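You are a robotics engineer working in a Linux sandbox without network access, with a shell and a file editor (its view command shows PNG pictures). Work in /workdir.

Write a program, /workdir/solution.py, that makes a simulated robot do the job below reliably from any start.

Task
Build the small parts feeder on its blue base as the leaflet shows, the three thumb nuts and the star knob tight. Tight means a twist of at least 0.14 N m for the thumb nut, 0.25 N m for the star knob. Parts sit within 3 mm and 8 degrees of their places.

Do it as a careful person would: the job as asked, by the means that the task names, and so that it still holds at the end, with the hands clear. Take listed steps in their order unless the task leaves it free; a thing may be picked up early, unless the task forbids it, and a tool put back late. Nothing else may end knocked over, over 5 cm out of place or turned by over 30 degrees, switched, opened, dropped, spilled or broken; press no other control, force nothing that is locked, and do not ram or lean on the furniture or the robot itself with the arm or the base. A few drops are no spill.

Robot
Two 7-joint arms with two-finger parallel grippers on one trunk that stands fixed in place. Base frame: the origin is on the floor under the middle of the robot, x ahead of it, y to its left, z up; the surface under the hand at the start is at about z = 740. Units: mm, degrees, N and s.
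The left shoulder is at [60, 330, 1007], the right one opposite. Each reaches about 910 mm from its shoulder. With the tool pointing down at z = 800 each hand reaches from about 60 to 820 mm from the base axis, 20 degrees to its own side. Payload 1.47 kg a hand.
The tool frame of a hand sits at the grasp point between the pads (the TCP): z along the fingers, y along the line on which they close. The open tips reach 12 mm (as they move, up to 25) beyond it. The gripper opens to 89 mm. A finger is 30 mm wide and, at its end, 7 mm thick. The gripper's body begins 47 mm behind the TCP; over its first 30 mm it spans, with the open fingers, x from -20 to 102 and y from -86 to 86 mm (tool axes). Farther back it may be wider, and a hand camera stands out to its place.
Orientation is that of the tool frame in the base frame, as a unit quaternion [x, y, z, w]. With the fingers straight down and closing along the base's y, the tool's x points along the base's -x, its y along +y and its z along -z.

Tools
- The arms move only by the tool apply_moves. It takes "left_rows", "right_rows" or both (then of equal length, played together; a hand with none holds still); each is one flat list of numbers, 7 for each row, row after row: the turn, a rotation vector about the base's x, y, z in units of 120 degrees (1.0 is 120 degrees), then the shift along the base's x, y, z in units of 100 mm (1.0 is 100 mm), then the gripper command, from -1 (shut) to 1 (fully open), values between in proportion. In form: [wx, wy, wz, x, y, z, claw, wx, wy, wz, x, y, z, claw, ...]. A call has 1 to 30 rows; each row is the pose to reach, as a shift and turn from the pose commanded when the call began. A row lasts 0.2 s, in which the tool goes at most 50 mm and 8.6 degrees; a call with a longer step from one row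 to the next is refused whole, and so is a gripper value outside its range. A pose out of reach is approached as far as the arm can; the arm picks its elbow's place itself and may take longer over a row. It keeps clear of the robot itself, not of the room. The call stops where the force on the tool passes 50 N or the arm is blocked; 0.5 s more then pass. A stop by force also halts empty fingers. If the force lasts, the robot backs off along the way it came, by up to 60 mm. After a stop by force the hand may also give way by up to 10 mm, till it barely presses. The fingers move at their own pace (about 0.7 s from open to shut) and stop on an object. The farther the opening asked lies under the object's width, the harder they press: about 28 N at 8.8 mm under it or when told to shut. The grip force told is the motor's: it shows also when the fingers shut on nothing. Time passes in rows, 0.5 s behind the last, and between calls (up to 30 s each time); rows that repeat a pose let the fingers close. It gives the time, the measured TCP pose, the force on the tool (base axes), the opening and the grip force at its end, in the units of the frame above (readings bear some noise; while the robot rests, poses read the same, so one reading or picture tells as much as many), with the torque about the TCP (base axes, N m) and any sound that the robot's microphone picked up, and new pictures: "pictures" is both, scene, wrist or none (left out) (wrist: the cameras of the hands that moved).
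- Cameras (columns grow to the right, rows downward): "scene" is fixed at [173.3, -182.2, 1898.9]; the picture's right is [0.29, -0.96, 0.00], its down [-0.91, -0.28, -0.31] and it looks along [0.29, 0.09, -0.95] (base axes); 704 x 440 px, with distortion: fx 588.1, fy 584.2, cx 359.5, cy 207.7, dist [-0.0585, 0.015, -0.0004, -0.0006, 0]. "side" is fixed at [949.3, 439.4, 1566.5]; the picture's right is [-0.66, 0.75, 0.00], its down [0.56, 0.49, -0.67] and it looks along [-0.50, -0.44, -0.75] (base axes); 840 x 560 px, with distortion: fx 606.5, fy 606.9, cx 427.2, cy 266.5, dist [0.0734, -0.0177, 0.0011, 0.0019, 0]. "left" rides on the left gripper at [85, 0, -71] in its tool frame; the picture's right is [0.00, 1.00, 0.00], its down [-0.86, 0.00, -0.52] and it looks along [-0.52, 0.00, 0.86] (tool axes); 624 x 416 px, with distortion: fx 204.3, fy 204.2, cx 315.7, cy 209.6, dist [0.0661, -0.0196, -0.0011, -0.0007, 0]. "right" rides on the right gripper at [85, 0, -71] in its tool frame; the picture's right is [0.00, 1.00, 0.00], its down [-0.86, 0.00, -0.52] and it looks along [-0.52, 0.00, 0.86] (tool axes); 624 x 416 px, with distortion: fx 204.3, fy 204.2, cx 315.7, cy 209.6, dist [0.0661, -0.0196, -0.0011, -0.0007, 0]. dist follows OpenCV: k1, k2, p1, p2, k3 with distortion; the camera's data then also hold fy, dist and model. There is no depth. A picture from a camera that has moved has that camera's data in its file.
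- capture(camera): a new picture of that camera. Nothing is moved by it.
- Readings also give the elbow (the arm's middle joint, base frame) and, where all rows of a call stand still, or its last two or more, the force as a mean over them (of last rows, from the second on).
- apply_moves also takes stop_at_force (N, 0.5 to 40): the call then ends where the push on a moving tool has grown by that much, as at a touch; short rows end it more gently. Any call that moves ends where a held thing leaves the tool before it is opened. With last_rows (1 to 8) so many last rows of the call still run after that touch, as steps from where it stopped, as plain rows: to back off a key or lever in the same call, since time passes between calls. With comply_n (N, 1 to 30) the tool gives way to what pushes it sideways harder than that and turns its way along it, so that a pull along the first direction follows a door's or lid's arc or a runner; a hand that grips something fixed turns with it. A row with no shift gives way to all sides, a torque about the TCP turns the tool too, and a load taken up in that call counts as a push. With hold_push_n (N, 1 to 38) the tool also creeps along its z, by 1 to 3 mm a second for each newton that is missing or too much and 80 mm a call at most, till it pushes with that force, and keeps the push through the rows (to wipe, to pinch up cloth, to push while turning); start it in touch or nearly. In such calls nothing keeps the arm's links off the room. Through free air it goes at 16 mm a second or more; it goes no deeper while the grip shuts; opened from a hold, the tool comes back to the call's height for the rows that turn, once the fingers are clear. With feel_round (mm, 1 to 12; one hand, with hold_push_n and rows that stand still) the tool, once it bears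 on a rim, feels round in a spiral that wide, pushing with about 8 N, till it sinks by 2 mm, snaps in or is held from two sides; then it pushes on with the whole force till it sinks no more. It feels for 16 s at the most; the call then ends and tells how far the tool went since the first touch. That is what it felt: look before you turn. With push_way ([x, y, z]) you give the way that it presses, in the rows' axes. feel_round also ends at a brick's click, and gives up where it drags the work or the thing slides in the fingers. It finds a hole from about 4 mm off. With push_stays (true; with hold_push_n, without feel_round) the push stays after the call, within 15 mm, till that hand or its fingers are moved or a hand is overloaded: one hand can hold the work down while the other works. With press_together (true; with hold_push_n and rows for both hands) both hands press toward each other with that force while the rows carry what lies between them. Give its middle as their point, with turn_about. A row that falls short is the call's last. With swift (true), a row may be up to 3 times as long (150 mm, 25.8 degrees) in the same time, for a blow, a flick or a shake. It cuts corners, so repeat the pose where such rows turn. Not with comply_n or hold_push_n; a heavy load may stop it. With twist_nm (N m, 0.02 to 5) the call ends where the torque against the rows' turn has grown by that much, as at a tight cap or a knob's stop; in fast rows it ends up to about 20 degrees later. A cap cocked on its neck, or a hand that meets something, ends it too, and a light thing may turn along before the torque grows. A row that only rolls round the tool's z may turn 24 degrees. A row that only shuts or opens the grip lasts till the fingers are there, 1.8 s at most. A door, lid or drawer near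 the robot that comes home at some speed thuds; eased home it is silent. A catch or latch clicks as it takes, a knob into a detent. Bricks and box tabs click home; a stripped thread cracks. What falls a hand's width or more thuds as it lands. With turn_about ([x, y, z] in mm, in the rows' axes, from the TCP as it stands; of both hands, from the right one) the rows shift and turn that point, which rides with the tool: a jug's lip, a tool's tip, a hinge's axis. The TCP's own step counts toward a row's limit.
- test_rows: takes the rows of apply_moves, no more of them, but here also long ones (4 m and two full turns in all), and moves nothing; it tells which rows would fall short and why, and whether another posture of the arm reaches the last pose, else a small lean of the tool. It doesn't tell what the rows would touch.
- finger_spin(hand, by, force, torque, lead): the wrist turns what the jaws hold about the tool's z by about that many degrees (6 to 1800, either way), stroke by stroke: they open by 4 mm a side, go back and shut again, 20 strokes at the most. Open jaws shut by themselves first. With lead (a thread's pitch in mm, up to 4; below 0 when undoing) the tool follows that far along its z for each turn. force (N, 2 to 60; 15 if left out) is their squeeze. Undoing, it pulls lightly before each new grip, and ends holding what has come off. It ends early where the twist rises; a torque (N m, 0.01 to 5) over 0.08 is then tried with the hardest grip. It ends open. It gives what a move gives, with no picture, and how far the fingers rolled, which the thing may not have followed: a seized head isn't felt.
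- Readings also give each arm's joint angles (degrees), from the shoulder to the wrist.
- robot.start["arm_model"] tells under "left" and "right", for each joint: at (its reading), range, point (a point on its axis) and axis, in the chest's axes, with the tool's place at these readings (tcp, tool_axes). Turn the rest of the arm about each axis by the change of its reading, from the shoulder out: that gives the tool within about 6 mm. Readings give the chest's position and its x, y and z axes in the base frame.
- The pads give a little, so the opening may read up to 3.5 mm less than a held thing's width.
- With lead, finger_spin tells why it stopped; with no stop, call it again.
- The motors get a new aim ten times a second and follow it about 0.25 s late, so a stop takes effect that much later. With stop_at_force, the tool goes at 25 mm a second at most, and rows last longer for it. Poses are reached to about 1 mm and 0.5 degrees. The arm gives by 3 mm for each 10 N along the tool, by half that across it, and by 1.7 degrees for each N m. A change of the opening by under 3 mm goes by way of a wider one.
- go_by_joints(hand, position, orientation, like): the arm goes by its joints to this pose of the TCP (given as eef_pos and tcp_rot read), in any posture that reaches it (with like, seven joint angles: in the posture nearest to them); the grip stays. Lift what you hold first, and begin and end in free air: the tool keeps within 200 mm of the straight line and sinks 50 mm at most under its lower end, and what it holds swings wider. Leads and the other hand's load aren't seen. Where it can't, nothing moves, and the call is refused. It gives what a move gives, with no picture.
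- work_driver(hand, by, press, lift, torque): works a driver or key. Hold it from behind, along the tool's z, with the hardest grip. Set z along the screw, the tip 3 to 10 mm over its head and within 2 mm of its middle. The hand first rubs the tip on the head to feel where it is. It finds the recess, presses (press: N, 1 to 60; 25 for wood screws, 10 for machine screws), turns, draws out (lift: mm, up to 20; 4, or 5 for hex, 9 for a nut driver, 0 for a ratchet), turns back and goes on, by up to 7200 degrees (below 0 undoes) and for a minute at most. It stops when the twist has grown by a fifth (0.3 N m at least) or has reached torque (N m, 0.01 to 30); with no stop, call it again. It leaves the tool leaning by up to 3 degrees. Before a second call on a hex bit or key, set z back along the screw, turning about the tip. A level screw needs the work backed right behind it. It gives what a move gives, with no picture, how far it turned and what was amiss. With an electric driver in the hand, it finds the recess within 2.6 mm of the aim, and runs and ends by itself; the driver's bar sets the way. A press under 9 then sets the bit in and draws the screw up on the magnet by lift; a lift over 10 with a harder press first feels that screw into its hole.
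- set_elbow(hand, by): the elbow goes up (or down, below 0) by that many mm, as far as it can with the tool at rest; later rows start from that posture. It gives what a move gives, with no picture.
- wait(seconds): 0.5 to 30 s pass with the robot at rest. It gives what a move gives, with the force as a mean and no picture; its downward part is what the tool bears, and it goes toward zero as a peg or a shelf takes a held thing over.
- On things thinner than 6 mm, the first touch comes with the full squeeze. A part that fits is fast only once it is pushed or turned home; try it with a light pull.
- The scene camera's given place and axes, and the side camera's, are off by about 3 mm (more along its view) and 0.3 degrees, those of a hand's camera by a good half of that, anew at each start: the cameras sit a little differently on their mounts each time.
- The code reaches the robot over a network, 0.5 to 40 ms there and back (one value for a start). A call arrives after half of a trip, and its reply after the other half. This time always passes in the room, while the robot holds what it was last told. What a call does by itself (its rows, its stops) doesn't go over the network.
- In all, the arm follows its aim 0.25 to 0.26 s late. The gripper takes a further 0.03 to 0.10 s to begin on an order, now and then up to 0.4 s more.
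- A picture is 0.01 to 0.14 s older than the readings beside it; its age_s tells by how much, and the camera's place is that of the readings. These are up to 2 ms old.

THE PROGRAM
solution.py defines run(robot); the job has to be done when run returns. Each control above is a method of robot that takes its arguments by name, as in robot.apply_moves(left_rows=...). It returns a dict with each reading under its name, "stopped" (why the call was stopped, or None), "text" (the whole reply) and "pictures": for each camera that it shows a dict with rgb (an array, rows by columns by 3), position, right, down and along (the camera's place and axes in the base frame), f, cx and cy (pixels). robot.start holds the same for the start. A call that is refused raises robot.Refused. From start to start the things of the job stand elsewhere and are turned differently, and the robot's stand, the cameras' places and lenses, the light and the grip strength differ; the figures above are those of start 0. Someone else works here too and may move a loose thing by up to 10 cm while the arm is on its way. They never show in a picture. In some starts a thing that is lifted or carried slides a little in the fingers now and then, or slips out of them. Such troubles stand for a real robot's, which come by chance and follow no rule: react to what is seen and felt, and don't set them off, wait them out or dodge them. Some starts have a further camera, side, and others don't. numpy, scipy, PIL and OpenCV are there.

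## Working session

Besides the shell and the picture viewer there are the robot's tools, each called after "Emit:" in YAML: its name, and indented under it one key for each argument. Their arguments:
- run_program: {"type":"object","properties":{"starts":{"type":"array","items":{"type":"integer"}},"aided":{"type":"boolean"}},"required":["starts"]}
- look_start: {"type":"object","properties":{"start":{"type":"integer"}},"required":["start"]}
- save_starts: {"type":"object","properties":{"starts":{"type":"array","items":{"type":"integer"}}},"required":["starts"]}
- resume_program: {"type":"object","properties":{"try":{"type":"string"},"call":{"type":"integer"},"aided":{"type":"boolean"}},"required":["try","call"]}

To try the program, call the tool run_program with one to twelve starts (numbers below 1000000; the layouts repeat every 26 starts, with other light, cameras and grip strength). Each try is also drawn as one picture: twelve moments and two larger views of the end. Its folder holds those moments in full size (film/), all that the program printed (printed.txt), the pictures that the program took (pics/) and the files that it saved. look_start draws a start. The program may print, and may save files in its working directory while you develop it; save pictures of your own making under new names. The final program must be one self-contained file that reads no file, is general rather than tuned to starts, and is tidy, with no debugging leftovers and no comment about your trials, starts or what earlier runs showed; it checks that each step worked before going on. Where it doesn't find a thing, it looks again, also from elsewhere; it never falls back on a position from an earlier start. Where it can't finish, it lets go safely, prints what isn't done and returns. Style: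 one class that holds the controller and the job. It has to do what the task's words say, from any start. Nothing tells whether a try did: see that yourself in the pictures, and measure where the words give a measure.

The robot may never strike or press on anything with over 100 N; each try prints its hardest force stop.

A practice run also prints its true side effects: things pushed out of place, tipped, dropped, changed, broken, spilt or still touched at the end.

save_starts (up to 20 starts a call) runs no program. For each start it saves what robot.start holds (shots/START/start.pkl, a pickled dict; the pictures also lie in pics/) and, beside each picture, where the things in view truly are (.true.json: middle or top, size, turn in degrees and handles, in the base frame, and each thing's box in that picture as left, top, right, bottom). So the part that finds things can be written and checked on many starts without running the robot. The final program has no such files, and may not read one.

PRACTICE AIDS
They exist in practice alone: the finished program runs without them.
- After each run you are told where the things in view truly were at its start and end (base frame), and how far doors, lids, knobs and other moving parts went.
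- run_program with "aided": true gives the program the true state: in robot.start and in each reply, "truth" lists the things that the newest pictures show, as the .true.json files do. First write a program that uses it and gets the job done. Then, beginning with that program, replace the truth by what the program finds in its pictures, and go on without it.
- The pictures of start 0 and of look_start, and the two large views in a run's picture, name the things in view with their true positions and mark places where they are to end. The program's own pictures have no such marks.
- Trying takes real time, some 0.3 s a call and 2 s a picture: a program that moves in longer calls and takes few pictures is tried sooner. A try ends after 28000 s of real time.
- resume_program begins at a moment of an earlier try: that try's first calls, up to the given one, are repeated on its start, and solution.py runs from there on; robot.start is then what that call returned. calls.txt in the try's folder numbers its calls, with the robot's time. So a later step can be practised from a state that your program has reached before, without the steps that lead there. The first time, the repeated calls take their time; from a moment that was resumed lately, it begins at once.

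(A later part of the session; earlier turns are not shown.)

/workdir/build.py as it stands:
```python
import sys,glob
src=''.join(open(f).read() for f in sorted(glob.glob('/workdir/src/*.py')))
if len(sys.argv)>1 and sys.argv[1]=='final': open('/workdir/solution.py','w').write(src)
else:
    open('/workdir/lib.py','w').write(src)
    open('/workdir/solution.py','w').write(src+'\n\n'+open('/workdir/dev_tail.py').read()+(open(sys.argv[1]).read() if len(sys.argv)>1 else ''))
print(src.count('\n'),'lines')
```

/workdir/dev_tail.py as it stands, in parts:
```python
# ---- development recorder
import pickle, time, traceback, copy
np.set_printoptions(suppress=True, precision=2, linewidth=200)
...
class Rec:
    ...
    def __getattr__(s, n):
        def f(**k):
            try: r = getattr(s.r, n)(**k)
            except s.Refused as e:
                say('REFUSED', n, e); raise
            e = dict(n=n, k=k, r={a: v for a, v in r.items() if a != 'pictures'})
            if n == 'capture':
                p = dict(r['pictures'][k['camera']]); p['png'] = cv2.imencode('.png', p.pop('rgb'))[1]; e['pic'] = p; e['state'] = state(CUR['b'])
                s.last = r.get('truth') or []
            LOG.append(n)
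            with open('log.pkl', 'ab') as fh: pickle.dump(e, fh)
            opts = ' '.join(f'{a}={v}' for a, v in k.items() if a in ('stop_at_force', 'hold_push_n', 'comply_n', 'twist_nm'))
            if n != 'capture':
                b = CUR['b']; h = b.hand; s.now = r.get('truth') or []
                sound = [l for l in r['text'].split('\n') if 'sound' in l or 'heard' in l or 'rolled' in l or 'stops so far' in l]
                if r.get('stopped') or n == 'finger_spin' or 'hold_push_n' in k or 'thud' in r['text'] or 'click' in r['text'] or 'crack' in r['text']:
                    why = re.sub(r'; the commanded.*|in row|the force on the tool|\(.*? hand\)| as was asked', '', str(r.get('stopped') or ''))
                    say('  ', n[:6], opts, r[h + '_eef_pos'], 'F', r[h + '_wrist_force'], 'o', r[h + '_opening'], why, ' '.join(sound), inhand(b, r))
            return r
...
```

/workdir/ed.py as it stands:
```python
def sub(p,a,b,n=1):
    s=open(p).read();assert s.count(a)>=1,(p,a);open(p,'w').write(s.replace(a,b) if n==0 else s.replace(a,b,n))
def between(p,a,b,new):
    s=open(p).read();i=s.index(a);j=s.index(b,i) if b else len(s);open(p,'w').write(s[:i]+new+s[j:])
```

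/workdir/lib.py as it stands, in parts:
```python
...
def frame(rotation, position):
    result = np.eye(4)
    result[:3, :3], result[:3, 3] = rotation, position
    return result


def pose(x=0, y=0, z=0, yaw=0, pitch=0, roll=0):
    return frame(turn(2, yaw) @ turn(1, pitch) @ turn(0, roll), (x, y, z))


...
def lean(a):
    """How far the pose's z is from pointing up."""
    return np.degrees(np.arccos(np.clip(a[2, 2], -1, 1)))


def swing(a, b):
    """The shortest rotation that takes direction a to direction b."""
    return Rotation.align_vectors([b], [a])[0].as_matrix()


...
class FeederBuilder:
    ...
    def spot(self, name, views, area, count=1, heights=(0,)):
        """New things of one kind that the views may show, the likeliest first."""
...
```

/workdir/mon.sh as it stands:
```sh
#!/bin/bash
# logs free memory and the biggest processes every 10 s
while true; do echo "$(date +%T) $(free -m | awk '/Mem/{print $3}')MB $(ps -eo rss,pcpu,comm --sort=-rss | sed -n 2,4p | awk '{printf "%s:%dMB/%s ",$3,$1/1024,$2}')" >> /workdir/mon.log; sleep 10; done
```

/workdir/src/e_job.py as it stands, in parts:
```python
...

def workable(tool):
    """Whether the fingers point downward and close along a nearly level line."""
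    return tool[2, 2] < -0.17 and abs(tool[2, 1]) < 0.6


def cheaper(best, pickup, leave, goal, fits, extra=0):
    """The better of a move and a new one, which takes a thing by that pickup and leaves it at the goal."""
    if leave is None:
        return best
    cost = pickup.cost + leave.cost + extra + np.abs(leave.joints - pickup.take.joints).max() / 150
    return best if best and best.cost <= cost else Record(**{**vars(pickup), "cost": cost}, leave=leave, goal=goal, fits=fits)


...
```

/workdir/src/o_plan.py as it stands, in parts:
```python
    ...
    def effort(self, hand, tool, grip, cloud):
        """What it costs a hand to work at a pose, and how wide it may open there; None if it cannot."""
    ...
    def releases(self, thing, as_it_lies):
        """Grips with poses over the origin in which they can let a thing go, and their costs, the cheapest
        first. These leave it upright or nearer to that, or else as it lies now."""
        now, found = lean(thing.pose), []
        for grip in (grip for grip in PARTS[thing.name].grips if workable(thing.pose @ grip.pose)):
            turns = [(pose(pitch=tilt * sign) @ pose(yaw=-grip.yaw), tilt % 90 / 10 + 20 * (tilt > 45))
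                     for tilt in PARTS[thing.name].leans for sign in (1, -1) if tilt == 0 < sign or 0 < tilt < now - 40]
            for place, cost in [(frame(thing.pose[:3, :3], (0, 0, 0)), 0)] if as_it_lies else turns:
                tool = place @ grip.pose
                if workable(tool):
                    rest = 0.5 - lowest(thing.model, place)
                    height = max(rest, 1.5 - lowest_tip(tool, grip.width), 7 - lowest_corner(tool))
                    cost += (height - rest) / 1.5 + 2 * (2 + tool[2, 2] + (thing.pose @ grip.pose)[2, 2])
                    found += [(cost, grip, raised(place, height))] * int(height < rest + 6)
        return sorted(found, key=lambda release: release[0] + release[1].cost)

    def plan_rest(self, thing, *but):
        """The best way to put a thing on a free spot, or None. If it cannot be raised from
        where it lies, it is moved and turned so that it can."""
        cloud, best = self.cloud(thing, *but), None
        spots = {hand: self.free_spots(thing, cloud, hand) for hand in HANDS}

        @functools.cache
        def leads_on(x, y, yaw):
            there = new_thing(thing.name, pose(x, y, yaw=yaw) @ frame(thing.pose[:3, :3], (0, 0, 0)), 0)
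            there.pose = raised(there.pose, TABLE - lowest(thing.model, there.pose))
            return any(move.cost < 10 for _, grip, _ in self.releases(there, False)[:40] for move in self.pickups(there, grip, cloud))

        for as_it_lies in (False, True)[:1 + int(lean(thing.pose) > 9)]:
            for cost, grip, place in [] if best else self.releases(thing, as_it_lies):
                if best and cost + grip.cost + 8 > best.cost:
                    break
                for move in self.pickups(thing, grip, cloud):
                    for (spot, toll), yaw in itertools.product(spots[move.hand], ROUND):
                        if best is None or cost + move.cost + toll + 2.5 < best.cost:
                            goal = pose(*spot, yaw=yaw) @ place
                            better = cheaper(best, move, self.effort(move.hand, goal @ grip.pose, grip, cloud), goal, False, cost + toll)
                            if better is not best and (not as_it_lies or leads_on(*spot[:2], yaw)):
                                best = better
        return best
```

```bash
cd /workdir; python3 - <<'E'
from ed import *
sub('src/e_job.py','''def workable(tool):''','''def flattened(place):
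    """A pose at the origin, turned the shortest way until one of its axes is plumb."""
    axis = place[:3, np.abs(place[2, :3]).argmax()]
    return frame(swing(axis, (0, 0, np.sign(axis[2]))) @ place[:3, :3], (0, 0, 0))


def workable(tool):''')
sub('src/o_plan.py',"[(frame(thing.pose[:3, :3], (0, 0, 0)), 0)] if as_it_lies","[(flat, 0)] if as_it_lies")
sub('src/o_plan.py',"now, found = lean(thing.pose), []","now, flat, found = lean(thing.pose), flattened(thing.pose), []")
sub('src/o_plan.py',"pose(x, y, yaw=yaw) @ frame(thing.pose[:3, :3], (0, 0, 0))","pose(x, y, yaw=yaw) @ flattened(thing.pose)")
sub('src/o_plan.py',"any(move.cost < 10 for _, grip, _ in self.releases(there, False)[:40] for move","any(move.cost < 12 for _, grip, _ in self.releases(there, False) for move")
between('src/o_plan.py','''                        if best is None or cost + move.cost + toll + 2.5 < best.cost:''',None,'''                        promising = best is None or cost + move.cost + toll + 2.5 < best.cost
                        if promising and (not as_it_lies or leads_on(*spot[:2], yaw)):
                            goal = pose(*spot, yaw=yaw) @ place
                            best = cheaper(best, move, self.effort(move.hand, goal @ grip.pose, grip, cloud), goal, False, cost + toll)
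        return best
''')
E
python3 build.py;export OMP_NUM_THREADS=1 OPENBLAS_NUM_THREADS=1; (STEP=13 timeout 120 python3 mock.py 43 > /tmp/m1.txt 2>&1 & STEP=13 timeout 120 python3 mock.py 40 > /tmp/m2.txt 2>&1; wait); cat /tmp/m1.txt /tmp/m2.txt | head -40;  grep -h -E "FAILED|REST" /tmp/mock/{40,43}.txt | cut -c1-200 | head -20
```

```text
1833 lines
43 t 186 calls 149 cpu 27 rests 2 failed 0 open 0
40 t 193 calls 146 cpu 33 rests 2 failed 0 open 0
   50.4 #0 plan air jet REST left c8.2 w34 take[216.9 -86.5 768.8 y-85.3 t178.9] o42 leave[412.1 166.8 769.2 y-85.3 t180.0] o48 goal[429.1 168.2 749.5 y94.7 t90.0] (0.7s)
   61.4 #0 plan air jet REST left c7.5 w34 take[216.9 -86.5 768.9 y-85.3 t178.9] o42 leave[412.1 166.8 769.2 y-85.3 t180.0] o48 goal[429.1 168.2 749.5 y94.7 t90.0] (0.9s)
   83.2 #0 plan air jet REST left c11.0 w34.5 take[403.4 174.4 768.5 y-175.3 t165.0] o48 leave[441.9 185.1 765.5 y-150.0 t105.0] o48 goal[429.1 168.2 740.5 y120.0 t0.0] (0.3s)
   91.1 #0 plan air jet REST left c11.0 w34.5 take[403.4 174.4 768.5 y-175.3 t165.0] o48 leave[441.9 185.1 765.5 y-150.0 t105.0] o48 goal[429.1 168.2 740.5 y120.0 t0.0] (0.4s)
   75.3 #0 plan track wiper REST right c13.0 w34 take[353.9 -200.4 777.6 y79.5 t144.9] o48 leave[414.3 -480.2 770.4 y78.5 t120.0] o48 goal[400.5 -462.9 749.5 y-99.2 t90.0] (1.6s)
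   88.8 #0 plan track wiper REST right c13.1 w34 take[353.9 -200.4 777.2 y79.5 t144.9] o48 leave[414.3 -480.2 770.4 y78.5 t120.0] o48 goal[400.5 -462.9 749.5 y-99.2 t90.0] (1.9s)
  113.2 #0 plan track wiper REST right c8.4 w18 take[436.6 -470.3 763.8 y168.5 t105.0] o32 leave[387.6 -480.4 777.4 y-150.0 t165.0] o32 goal[400.5 -472.9 740.5 y-150.0 t0.0] (0.3s)
  123.3 #0 plan track wiper REST right c8.4 w18 take[436.6 -470.3 763.8 y168.5 t105.0] o32 leave[387.6 -480.4 777.4 y-150.0 t165.0] o32 goal[400.5 -472.9 740.5 y-150.0 t0.0] (0.3s)
```

```bash
cd /workdir; python3 - <<'E'
from ed import *
sub('dev_tail.py',"        def f(**k):\n","        def f(**k):\n            if CUR['b'].reading['t'] > LIMIT or os.path.exists('/workdir/STOP'): raise KeyError('dev limit')\n")
sub('dev_tail.py',"import pickle, time, traceback, copy","import pickle, time, traceback, copy, os\nLIMIT = 2300")
E
python3 build.py
(nohup ./mon.sh >/dev/null 2>&1 &)
```

```text
1833 lines
```

Emit:
run_program:
  starts: [4,7,12,13,0,2,14,19]
  aided: true

```text
start 4: the program ran to its end; ended at 1381 s after 809 calls; force stops 0; side effects: none; picture: runs/011_start4/film.png
truly, at the start (base frame, mm): feeder base middle [456.0, -130.0, 757.0], turned -90.0 degrees; magnet coil middle [592.0, -79.0, 773.0], turned -77.0 degrees; spring pack middle [259.0, -80.0, 792.0], turned -96.0 degrees; spring pack middle [485.0, 54.0, 784.0], turned -45.0 degrees; spring pack middle [347.0, -260.0, 784.0], turned 86.0 degrees; drive plate middle [342.0, 200.0, 777.0], turned -69.0 degrees; drive cover middle [610.0, 224.0, 784.0], turned -106.0 degrees; small feeder bowl middle [448.0, -543.0, 762.0], turned 96.0 degrees; centre cone middle [620.0, -247.0, 749.0], turned 97.0 degrees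; clamp washer middle [292.0, -305.0, 758.0], turned -90.0 degrees; track wiper middle [610.0, -148.0, 757.0], turned 177.0 degrees; air jet middle [470.0, -301.0, 765.0], turned 127.0 degrees; light gate middle [547.0, 68.0, 757.0], turned 16.0 degrees; thumb nut middle [230.0, 68.0, 747.0], turned -129.0 degrees; thumb nut middle [368.0, -394.0, 747.0], turned -73.0 degrees; thumb nut middle [299.0, -208.0, 755.0], turned -81.0 degrees
truly, at the end (base frame, mm): feeder base middle [456.0, -130.0, 757.0], turned -90.0 degrees; magnet coil middle [460.0, -130.0, 797.0], turned -90.0 degrees; spring pack middle [437.0, -80.0, 810.0], turned 30.0 degrees; spring pack middle [409.0, 178.0, 784.0], turned -4.0 degrees; spring pack middle [433.0, -176.0, 808.0], turned 150.0 degrees; drive plate middle [405.0, 99.0, 809.0], turned -3.0 degrees; drive cover middle [610.0, 224.0, 784.0], turned -106.0 degrees; small feeder bowl middle [448.0, -543.0, 762.0], turned 96.0 degrees; centre cone middle [620.0, -247.0, 749.0], turned 97.0 degrees; clamp washer middle [292.0, -305.0, 758.0], turned -90.0 degrees; track wiper middle [610.0, -148.0, 757.0], turned 177.0 degrees; air jet middle [470.0, -301.0, 765.0], turned 127.0 degrees; light gate middle [547.0, 68.0, 757.0], turned 16.0 degrees; thumb nut middle [230.0, 68.0, 747.0], turned -129.0 degrees; thumb nut middle [368.0, -394.0, 747.0], turned -73.0 degrees; thumb nut middle [414.0, 157.0, 818.0], turned 17.0 degrees
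Stopped: the star knob is not to be found. Not done: thumb nut, thumb nut, thumb nut, drive cover, feeder bowl, centre cone, clamp washer, star knob, light gate, air jet, track wiper.
t 1381.4 cpu 318 MB 346

start 7: the program ran to its end; ended at 1762 s after 936 calls; force stops 0; side effects: none; picture: runs/011_start7/film.png
truly, at the start (base frame, mm): feeder base middle [502.0, -26.0, 757.0], turned -89.0 degrees; magnet coil middle [640.0, 11.0, 773.0], turned -32.0 degrees; spring pack middle [571.0, 101.0, 784.0], turned -151.0 degrees; spring pack middle [480.0, 155.0, 784.0], turned 144.0 degrees; spring pack middle [405.0, 166.0, 784.0], turned -35.0 degrees; drive plate middle [372.0, 323.0, 777.0], turned -15.0 degrees; drive cover middle [673.0, 351.0, 784.0], turned -112.0 degrees; small feeder bowl middle [597.0, -458.0, 762.0], turned 74.0 degrees; centre cone middle [628.0, 183.0, 749.0], turned 57.0 degrees; clamp washer middle [342.0, -205.0, 758.0], turned -90.0 degrees; track wiper middle [441.0, -294.0, 757.0], turned -160.0 degrees; air jet middle [530.0, -198.0, 765.0], turned 7.0 degrees; light gate middle [312.0, -154.0, 765.0], turned 143.0 degrees; thumb nut middle [372.0, -127.0, 755.0], turned 84.0 degrees; thumb nut middle [577.0, -196.0, 755.0], turned 164.0 degrees; thumb nut middle [477.0, -162.0, 755.0], turned 83.0 degrees
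truly, at the end (base frame, mm): feeder base middle [502.0, -26.0, 757.0], turned -89.0 degrees; drive plate middle [505.0, -27.0, 871.0], turned -89.0 degrees; drive cover middle [505.0, -27.0, 808.0], turned -176.0 degrees; small feeder bowl middle [502.0, -40.0, 892.0], turned -89.0 degrees; centre cone middle [628.0, 183.0, 749.0], turned 57.0 degrees; clamp washer middle [342.0, -205.0, 758.0], turned -90.0 degrees; track wiper middle [441.0, -294.0, 757.0], turned -160.0 degrees; air jet middle [530.0, -198.0, 765.0], turned 7.0 degrees; light gate middle [312.0, -154.0, 765.0], turned 143.0 degrees; thumb nut middle [473.0, -70.0, 848.0], turned -17.0 degrees; star knob middle [417.0, 104.0, 755.0], turned -64.0 degrees
Stopped: the feeder bowl would not go in. Not done: feeder bowl, centre cone, clamp washer, star knob, light gate, air jet, track wiper.
t 1762.0 cpu 304 MB 353

start 12: the program ran to its end; ended at 2039 s after 1042 calls; force stops 0; side effects: none; picture: runs/011_start12/film.png
truly, at the start (base frame, mm): feeder base middle [457.0, -80.0, 757.0], turned -90.0 degrees; magnet coil middle [583.0, -80.0, 773.0], turned -100.0 degrees; spring pack middle [374.0, 160.0, 784.0], turned 123.0 degrees; spring pack middle [257.0, -66.0, 792.0], turned -166.0 degrees; spring pack middle [257.0, -134.0, 792.0], turned -127.0 degrees; drive plate middle [345.0, 323.0, 778.0], turned -83.0 degrees; drive cover middle [599.0, 277.0, 784.0], turned -28.0 degrees; small feeder bowl middle [492.0, -523.0, 762.0], turned -24.0 degrees; centre cone middle [552.0, 72.0, 749.0], turned -134.0 degrees; clamp washer middle [292.0, -255.0, 758.0], turned -90.0 degrees; track wiper middle [440.0, -258.0, 765.0], turned -87.0 degrees; air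 jet middle [526.0, -346.0, 757.0], turned 128.0 degrees; light gate middle [583.0, -164.0, 757.0], turned 176.0 degrees; thumb nut middle [485.0, -270.0, 755.0], turned 2.0 degrees; thumb nut middle [329.0, -335.0, 747.0], turned -141.0 degrees; thumb nut middle [368.0, 62.0, 747.0], turned 162.0 degrees
truly, at the end (base frame, mm): feeder base middle [457.0, -80.0, 757.0], turned -90.0 degrees; magnet coil middle [460.0, -80.0, 797.0], turned -90.0 degrees; spring pack middle [433.0, -126.0, 808.0], turned 149.0 degrees; spring pack middle [514.0, -80.0, 808.0], turned -90.0 degrees; spring pack middle [434.0, -33.0, 808.0], turned 29.0 degrees; drive plate middle [460.0, -80.0, 871.0], turned -89.0 degrees; drive cover middle [460.0, -79.0, 808.0], turned -76.0 degrees; small feeder bowl middle [446.0, -521.0, 762.0], turned -26.0 degrees; centre cone middle [552.0, 72.0, 749.0], turned -134.0 degrees; clamp washer middle [292.0, -255.0, 758.0], turned -90.0 degrees; track wiper middle [440.0, -258.0, 765.0], turned -87.0 degrees; air jet middle [526.0, -346.0, 757.0], turned 128.0 degrees; light gate middle [583.0, -164.0, 757.0], turned 176.0 degrees; thumb nut middle [514.0, -87.0, 848.0], turned 18.0 degrees; thumb nut middle [427.0, -123.0, 848.0], turned -89.0 degrees; thumb nut middle [439.0, -30.0, 848.0], turned 146.0 degrees
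Stopped: the feeder bowl would not go in. Not done: feeder bowl, centre cone, clamp washer, star knob, light gate, air jet, track wiper.
t 2038.7 cpu 250 MB 345

start 13: the program ran to its end; ended at 2301 s after 1020 calls; force stops 0; side effects: bf cone is still touched; picture: runs/011_start13/film.png
truly, at the start (base frame, mm): feeder base middle [535.0, 25.0, 757.0], turned -174.0 degrees; magnet coil middle [518.0, 316.0, 773.0], turned -171.0 degrees; spring pack middle [627.0, 282.0, 784.0], turned -111.0 degrees; spring pack middle [356.0, 23.0, 792.0], turned -64.0 degrees; spring pack middle [485.0, 200.0, 784.0], turned 63.0 degrees; drive plate middle [400.0, 447.0, 777.0], turned 101.0 degrees; drive cover middle [704.0, 418.0, 784.0], turned 78.0 degrees; small feeder bowl middle [608.0, -373.0, 762.0], turned -72.0 degrees; centre cone middle [568.0, 204.0, 749.0], turned -153.0 degrees; clamp washer middle [392.0, -155.0, 758.0], turned -90.0 degrees; track wiper middle [372.0, 105.0, 765.0], turned -161.0 degrees; air jet middle [679.0, 67.0, 757.0], turned 59.0 degrees; light gate middle [371.0, -309.0, 757.0], turned 58.0 degrees; thumb nut middle [330.0, -62.0, 747.0], turned 144.0 degrees; thumb nut middle [360.0, -232.0, 747.0], turned -82.0 degrees; thumb nut middle [518.0, -166.0, 755.0], turned -76.0 degrees
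truly, at the end (base frame, mm): feeder base middle [535.0, 25.0, 757.0], turned -174.0 degrees; magnet coil middle [536.0, 21.0, 797.0], turned -174.0 degrees; spring pack middle [486.0, 44.0, 808.0], turned 65.0 degrees; spring pack middle [541.0, -33.0, 808.0], turned -174.0 degrees; spring pack middle [580.0, 52.0, 808.0], turned -55.0 degrees; drive plate middle [535.0, 22.0, 871.0], turned 66.0 degrees; drive cover middle [534.0, 22.0, 808.0], turned 28.0 degrees; small feeder bowl middle [531.0, 26.0, 890.0], turned -175.0 degrees; centre cone middle [534.0, 21.0, 950.0], turned 167.0 degrees; clamp washer middle [392.0, -155.0, 758.0], turned -90.0 degrees; track wiper middle [372.0, 105.0, 765.0], turned -161.0 degrees; air jet middle [679.0, 67.0, 757.0], turned 59.0 degrees; light gate middle [371.0, -309.0, 757.0], turned 58.0 degrees; thumb nut middle [534.0, -34.0, 848.0], turned 167.0 degrees; thumb nut middle [489.0, 50.0, 848.0], turned -179.0 degrees; thumb nut middle [583.0, 47.0, 848.0], turned -59.0 degrees
    ~~~~~~~~~~~~~~~~~~^^^^^^^^^^^^^^^
  File "solution.py", line 1855, in f
    if CUR['b'].reading['t'] > LIMIT or os.path.exists('/workdir/STOP'): raise KeyError('dev limit')
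                                                                         ^^^^^^^^^^^^^^^^^^^^^^^^^^^
KeyError: 'dev limit'

t 2300.7 cpu 282 MB 342

start 0: the program ran to its end; ended at 2304 s after 1248 calls; force stops 0; side effects: bf cone is still touched; picture: runs/011_start0/film.png
truly, at the start (base frame, mm): feeder base middle [532.0, -67.0, 757.0], turned 3.0 degrees; magnet coil middle [597.0, 72.0, 773.0], turned -1.0 degrees; spring pack middle [380.0, 32.0, 784.0], turned 106.0 degrees; spring pack middle [432.0, -220.0, 792.0], turned -89.0 degrees; spring pack middle [404.0, -172.0, 751.0], turned -75.0 degrees; drive plate middle [336.0, 268.0, 777.0], turned 107.0 degrees; drive cover middle [657.0, 319.0, 784.0], turned -97.0 degrees; small feeder bowl middle [432.0, -464.0, 762.0], turned 115.0 degrees; centre cone middle [439.0, 120.0, 749.0], turned 75.0 degrees; clamp washer middle [292.0, -255.0, 758.0], turned -90.0 degrees; track wiper middle [573.0, -195.0, 757.0], turned -26.0 degrees; air jet middle [417.0, -28.0, 757.0], turned 86.0 degrees; light gate middle [574.0, -305.0, 749.0], turned 3.0 degrees; thumb nut middle [228.0, -50.0, 748.0], turned 12.0 degrees; thumb nut middle [349.0, 125.0, 747.0], turned 64.0 degrees; thumb nut middle [397.0, -129.0, 750.0], turned 92.0 degrees
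truly, at the end (base frame, mm): feeder base middle [532.0, -68.0, 757.0], turned 3.0 degrees; spring pack middle [487.0, -93.0, 808.0], turned 123.0 degrees; drive plate middle [533.0, -65.0, 871.0], turned 123.0 degrees; drive cover middle [531.0, -63.0, 808.0], turned -144.0 degrees; small feeder bowl middle [537.0, -70.0, 890.0], turned 2.0 degrees; centre cone middle [532.0, -64.0, 881.0], turned 32.0 degrees; clamp washer middle [292.0, -255.0, 758.0], turned -90.0 degrees; track wiper middle [573.0, -195.0, 757.0], turned -26.0 degrees; air jet middle [417.0, -28.0, 757.0], turned 86.0 degrees; light gate middle [574.0, -305.0, 749.0], turned 3.0 degrees; thumb nut middle [483.0, -88.0, 848.0], turned 110.0 degrees; star knob middle [529.0, 123.0, 755.0], turned 16.0 degrees; leaflet middle [766.0, -156.0, 873.0], turned -84.0 degrees
^^^^^^^^^^^^^^^^^^^^^^^^^^^^^^^^^^^^^
  File "solution.py", line 1855, in f
    if CUR['b'].reading['t'] > LIMIT or os.path.exists('/workdir/STOP'): raise KeyError('dev limit')
                                                                         ^^^^^^^^^^^^^^^^^^^^^^^^^^^
KeyError: 'dev limit'

t 2304.3 cpu 425 MB 350

start 2: the program ran to its end; ended at 2305 s after 1256 calls; force stops 0; side effects: bf cone is still touched; picture: runs/011_start2/film.png
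truly, at the start (base frame, mm): feeder base middle [457.0, -80.0, 757.0], turned -90.0 degrees; magnet coil middle [482.0, 193.0, 773.0], turned -67.0 degrees; spring pack middle [322.0, -83.0, 792.0], turned 81.0 degrees; spring pack middle [259.0, -36.0, 792.0], turned -110.0 degrees; spring pack middle [373.0, -386.0, 784.0], turned -16.0 degrees; drive plate middle [341.0, 263.0, 777.0], turned -5.0 degrees; drive cover middle [617.0, 283.0, 784.0], turned 93.0 degrees; small feeder bowl middle [577.0, -474.0, 762.0], turned -58.0 degrees; centre cone middle [459.0, 74.0, 749.0], turned 114.0 degrees; clamp washer middle [292.0, -255.0, 758.0], turned -90.0 degrees; track wiper middle [325.0, -169.0, 765.0], turned 131.0 degrees; air jet middle [237.0, -250.0, 757.0], turned -165.0 degrees; light gate middle [579.0, 27.0, 757.0], turned -101.0 degrees; thumb nut middle [227.0, -189.0, 748.0], turned -120.0 degrees; thumb nut middle [596.0, -153.0, 747.0], turned 10.0 degrees; thumb nut middle [293.0, -333.0, 747.0], turned -18.0 degrees
truly, at the end (base frame, mm): feeder base middle [457.0, -80.0, 757.0], turned -90.0 degrees; magnet coil middle [460.0, -80.0, 797.0], turned -90.0 degrees; spring pack middle [514.0, -80.0, 808.0], turned -90.0 degrees; spring pack middle [433.0, -33.0, 808.0], turned 30.0 degrees; spring pack middle [433.0, -126.0, 808.0], turned 150.0 degrees; drive plate middle [459.0, -80.0, 871.0], turned -90.0 degrees; drive cover middle [460.0, -79.0, 808.0], turned 72.0 degrees; small feeder bowl middle [450.0, -76.0, 894.0], turned -97.0 degrees; centre cone middle [459.0, -79.0, 885.0], turned 135.0 degrees; clamp washer middle [292.0, -255.0, 758.0], turned -90.0 degrees; track wiper middle [325.0, -169.0, 765.0], turned 131.0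 degrees; air jet middle [237.0, -250.0, 757.0], turned -165.0 degrees; light gate middle [579.0, 27.0, 757.0], turned -101.0 degrees; thumb nut middle [427.0, -123.0, 848.0], turned -111.0 degrees; thumb nut middle [514.0, -86.0, 848.0], turned 0.0 degrees; thumb nut middle [439.0, -29.0, 848.0], turned 24.0 degrees
^^^^^^^^^^^^^^^^^^^^^^^^^^^^^^^^^^^^^
  File "solution.py", line 1855, in f
    if CUR['b'].reading['t'] > LIMIT or os.path.exists('/workdir/STOP'): raise KeyError('dev limit')
                                                                         ^^^^^^^^^^^^^^^^^^^^^^^^^^^
KeyError: 'dev limit'

t 2304.9 cpu 312 MB 355

start 14: the program ran to its end; ended at 2300 s after 1063 calls; force stops 0; side effects: none; picture: runs/011_start14/film.png
truly, at the start (base frame, mm): feeder base middle [457.0, -30.0, 757.0], turned -90.0 degrees; magnet coil middle [596.0, -15.0, 773.0], turned 26.0 degrees; spring pack middle [422.0, 184.0, 784.0], turned -32.0 degrees; spring pack middle [321.0, -145.0, 761.0], turned 106.0 degrees; spring pack middle [451.0, -124.0, 776.0], turned -3.0 degrees; drive plate middle [314.0, 451.0, 777.0], turned 179.0 degrees; drive cover middle [587.0, 315.0, 784.0], turned 51.0 degrees; small feeder bowl middle [543.0, -387.0, 762.0], turned 151.0 degrees; centre cone middle [593.0, 117.0, 749.0], turned 142.0 degrees; clamp washer middle [292.0, -205.0, 758.0], turned -90.0 degrees; track wiper middle [324.0, -318.0, 757.0], turned -53.0 degrees; air jet middle [218.0, -78.0, 749.0], turned -86.0 degrees; light gate middle [594.0, -129.0, 753.0], turned -173.0 degrees; thumb nut middle [312.0, -15.0, 755.0], turned 51.0 degrees; thumb nut middle [328.0, 109.0, 755.0], turned -83.0 degrees; thumb nut middle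 [227.0, -12.0, 747.0], turned 135.0 degrees
truly, at the end (base frame, mm): feeder base middle [457.0, -30.0, 757.0], turned -90.0 degrees; magnet coil middle [461.0, -29.0, 797.0], turned 90.0 degrees; spring pack middle [514.0, -31.0, 808.0], turned -90.0 degrees; spring pack middle [433.0, -76.0, 808.0], turned 150.0 degrees; spring pack middle [434.0, 17.0, 808.0], turned 30.0 degrees; drive plate middle [460.0, -30.0, 871.0], turned 150.0 degrees; drive cover middle [459.0, -29.0, 808.0], turned -5.0 degrees; small feeder bowl middle [460.0, -36.0, 890.0], turned -32.0 degrees; centre cone middle [593.0, 116.0, 749.0], turned 142.0 degrees; clamp washer middle [292.0, -205.0, 758.0], turned -90.0 degrees; track wiper middle [324.0, -318.0, 757.0], turned -53.0 degrees; air jet middle [218.0, -78.0, 749.0], turned -86.0 degrees; light gate middle [594.0, -129.0, 753.0], turned -173.0 degrees; thumb nut middle [514.0, -37.0, 848.0], turned 66.0 degrees; thumb nut middle [439.0, 20.0, 848.0], turned -141.0 degrees; thumb nut middle [427.0, -73.0, 848.0], turned 128.0 degrees
^^^^^^^^^^^^^^^^^^^^^^^^^^^^^^^^^^^^^
  File "solution.py", line 1855, in f
    if CUR['b'].reading['t'] > LIMIT or os.path.exists('/workdir/STOP'): raise KeyError('dev limit')
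                                                                         ^^^^^^^^^^^^^^^^^^^^^^^^^^^
KeyError: 'dev limit'

t 2300.2 cpu 285 MB 352

start 19: the program ran to its end; ended at 2069 s after 1376 calls; force stops 0; side effects: none; picture: runs/011_start19/film.png
truly, at the start (base frame, mm): feeder base middle [665.0, -97.0, 757.0], turned -102.0 degrees; magnet coil middle [806.0, 50.0, 773.0], turned 94.0 degrees; spring pack middle [478.0, 180.0, 784.0], turned -61.0 degrees; spring pack middle [669.0, 108.0, 784.0], turned -96.0 degrees; spring pack middle [633.0, 43.0, 784.0], turned -118.0 degrees; drive plate middle [516.0, 301.0, 777.0], turned -79.0 degrees; drive cover middle [737.0, 334.0, 784.0], turned 67.0 degrees; small feeder bowl middle [597.0, -469.0, 762.0], turned 134.0 degrees; centre cone middle [875.0, 100.0, 749.0], turned 11.0 degrees; clamp washer middle [492.0, -255.0, 758.0], turned -90.0 degrees; track wiper middle [785.0, -269.0, 765.0], turned 160.0 degrees; air jet middle [805.0, -235.0, 757.0], turned -6.0 degrees; light gate middle [629.0, -252.0, 765.0], turned -39.0 degrees; thumb nut middle [492.0, -147.0, 755.0], turned 54.0 degrees; thumb nut middle [491.0, -70.0, 755.0], turned 0.0 degrees; thumb nut middle [577.0, -241.0, 755.0], turned 154.0 degrees
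truly, at the end (base frame, mm): feeder base middle [665.0, -97.0, 757.0], turned -102.0 degrees; magnet coil middle [806.0, 49.0, 773.0], turned 94.0 degrees; spring pack middle [478.0, 180.0, 784.0], turned -61.0 degrees; spring pack middle [669.0, 108.0, 784.0], turned -96.0 degrees; spring pack middle [633.0, 43.0, 784.0], turned -118.0 degrees; drive plate middle [516.0, 301.0, 777.0], turned -79.0 degrees; drive cover middle [737.0, 334.0, 784.0], turned 67.0 degrees; small feeder bowl middle [597.0, -469.0, 762.0], turned 134.0 degrees; centre cone middle [875.0, 100.0, 749.0], turned 11.0 degrees; clamp washer middle [492.0, -255.0, 758.0], turned -90.0 degrees; track wiper middle [785.0, -269.0, 765.0], turned 160.0 degrees; air jet middle [805.0, -235.0, 757.0], turned -6.0 degrees; light gate middle [629.0, -252.0, 765.0], turned -39.0 degrees; thumb nut middle [492.0, -147.0, 755.0], turned 54.0 degrees; thumb nut middle [491.0, -70.0, 755.0], turned 0.0 degrees; thumb nut middle [577.0, -241.0, 755.0], turned 154.0 degrees
Stopped: the magnet coil would not go in. Not done: magnet coil, spring pack, spring pack, spring pack, drive plate, thumb nut, thumb nut, thumb nut, drive cover, feeder bowl, centre cone, clamp washer, star knob, light gate, air jet, track wiper.
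t 2069.5 cpu 736 MB 330
```

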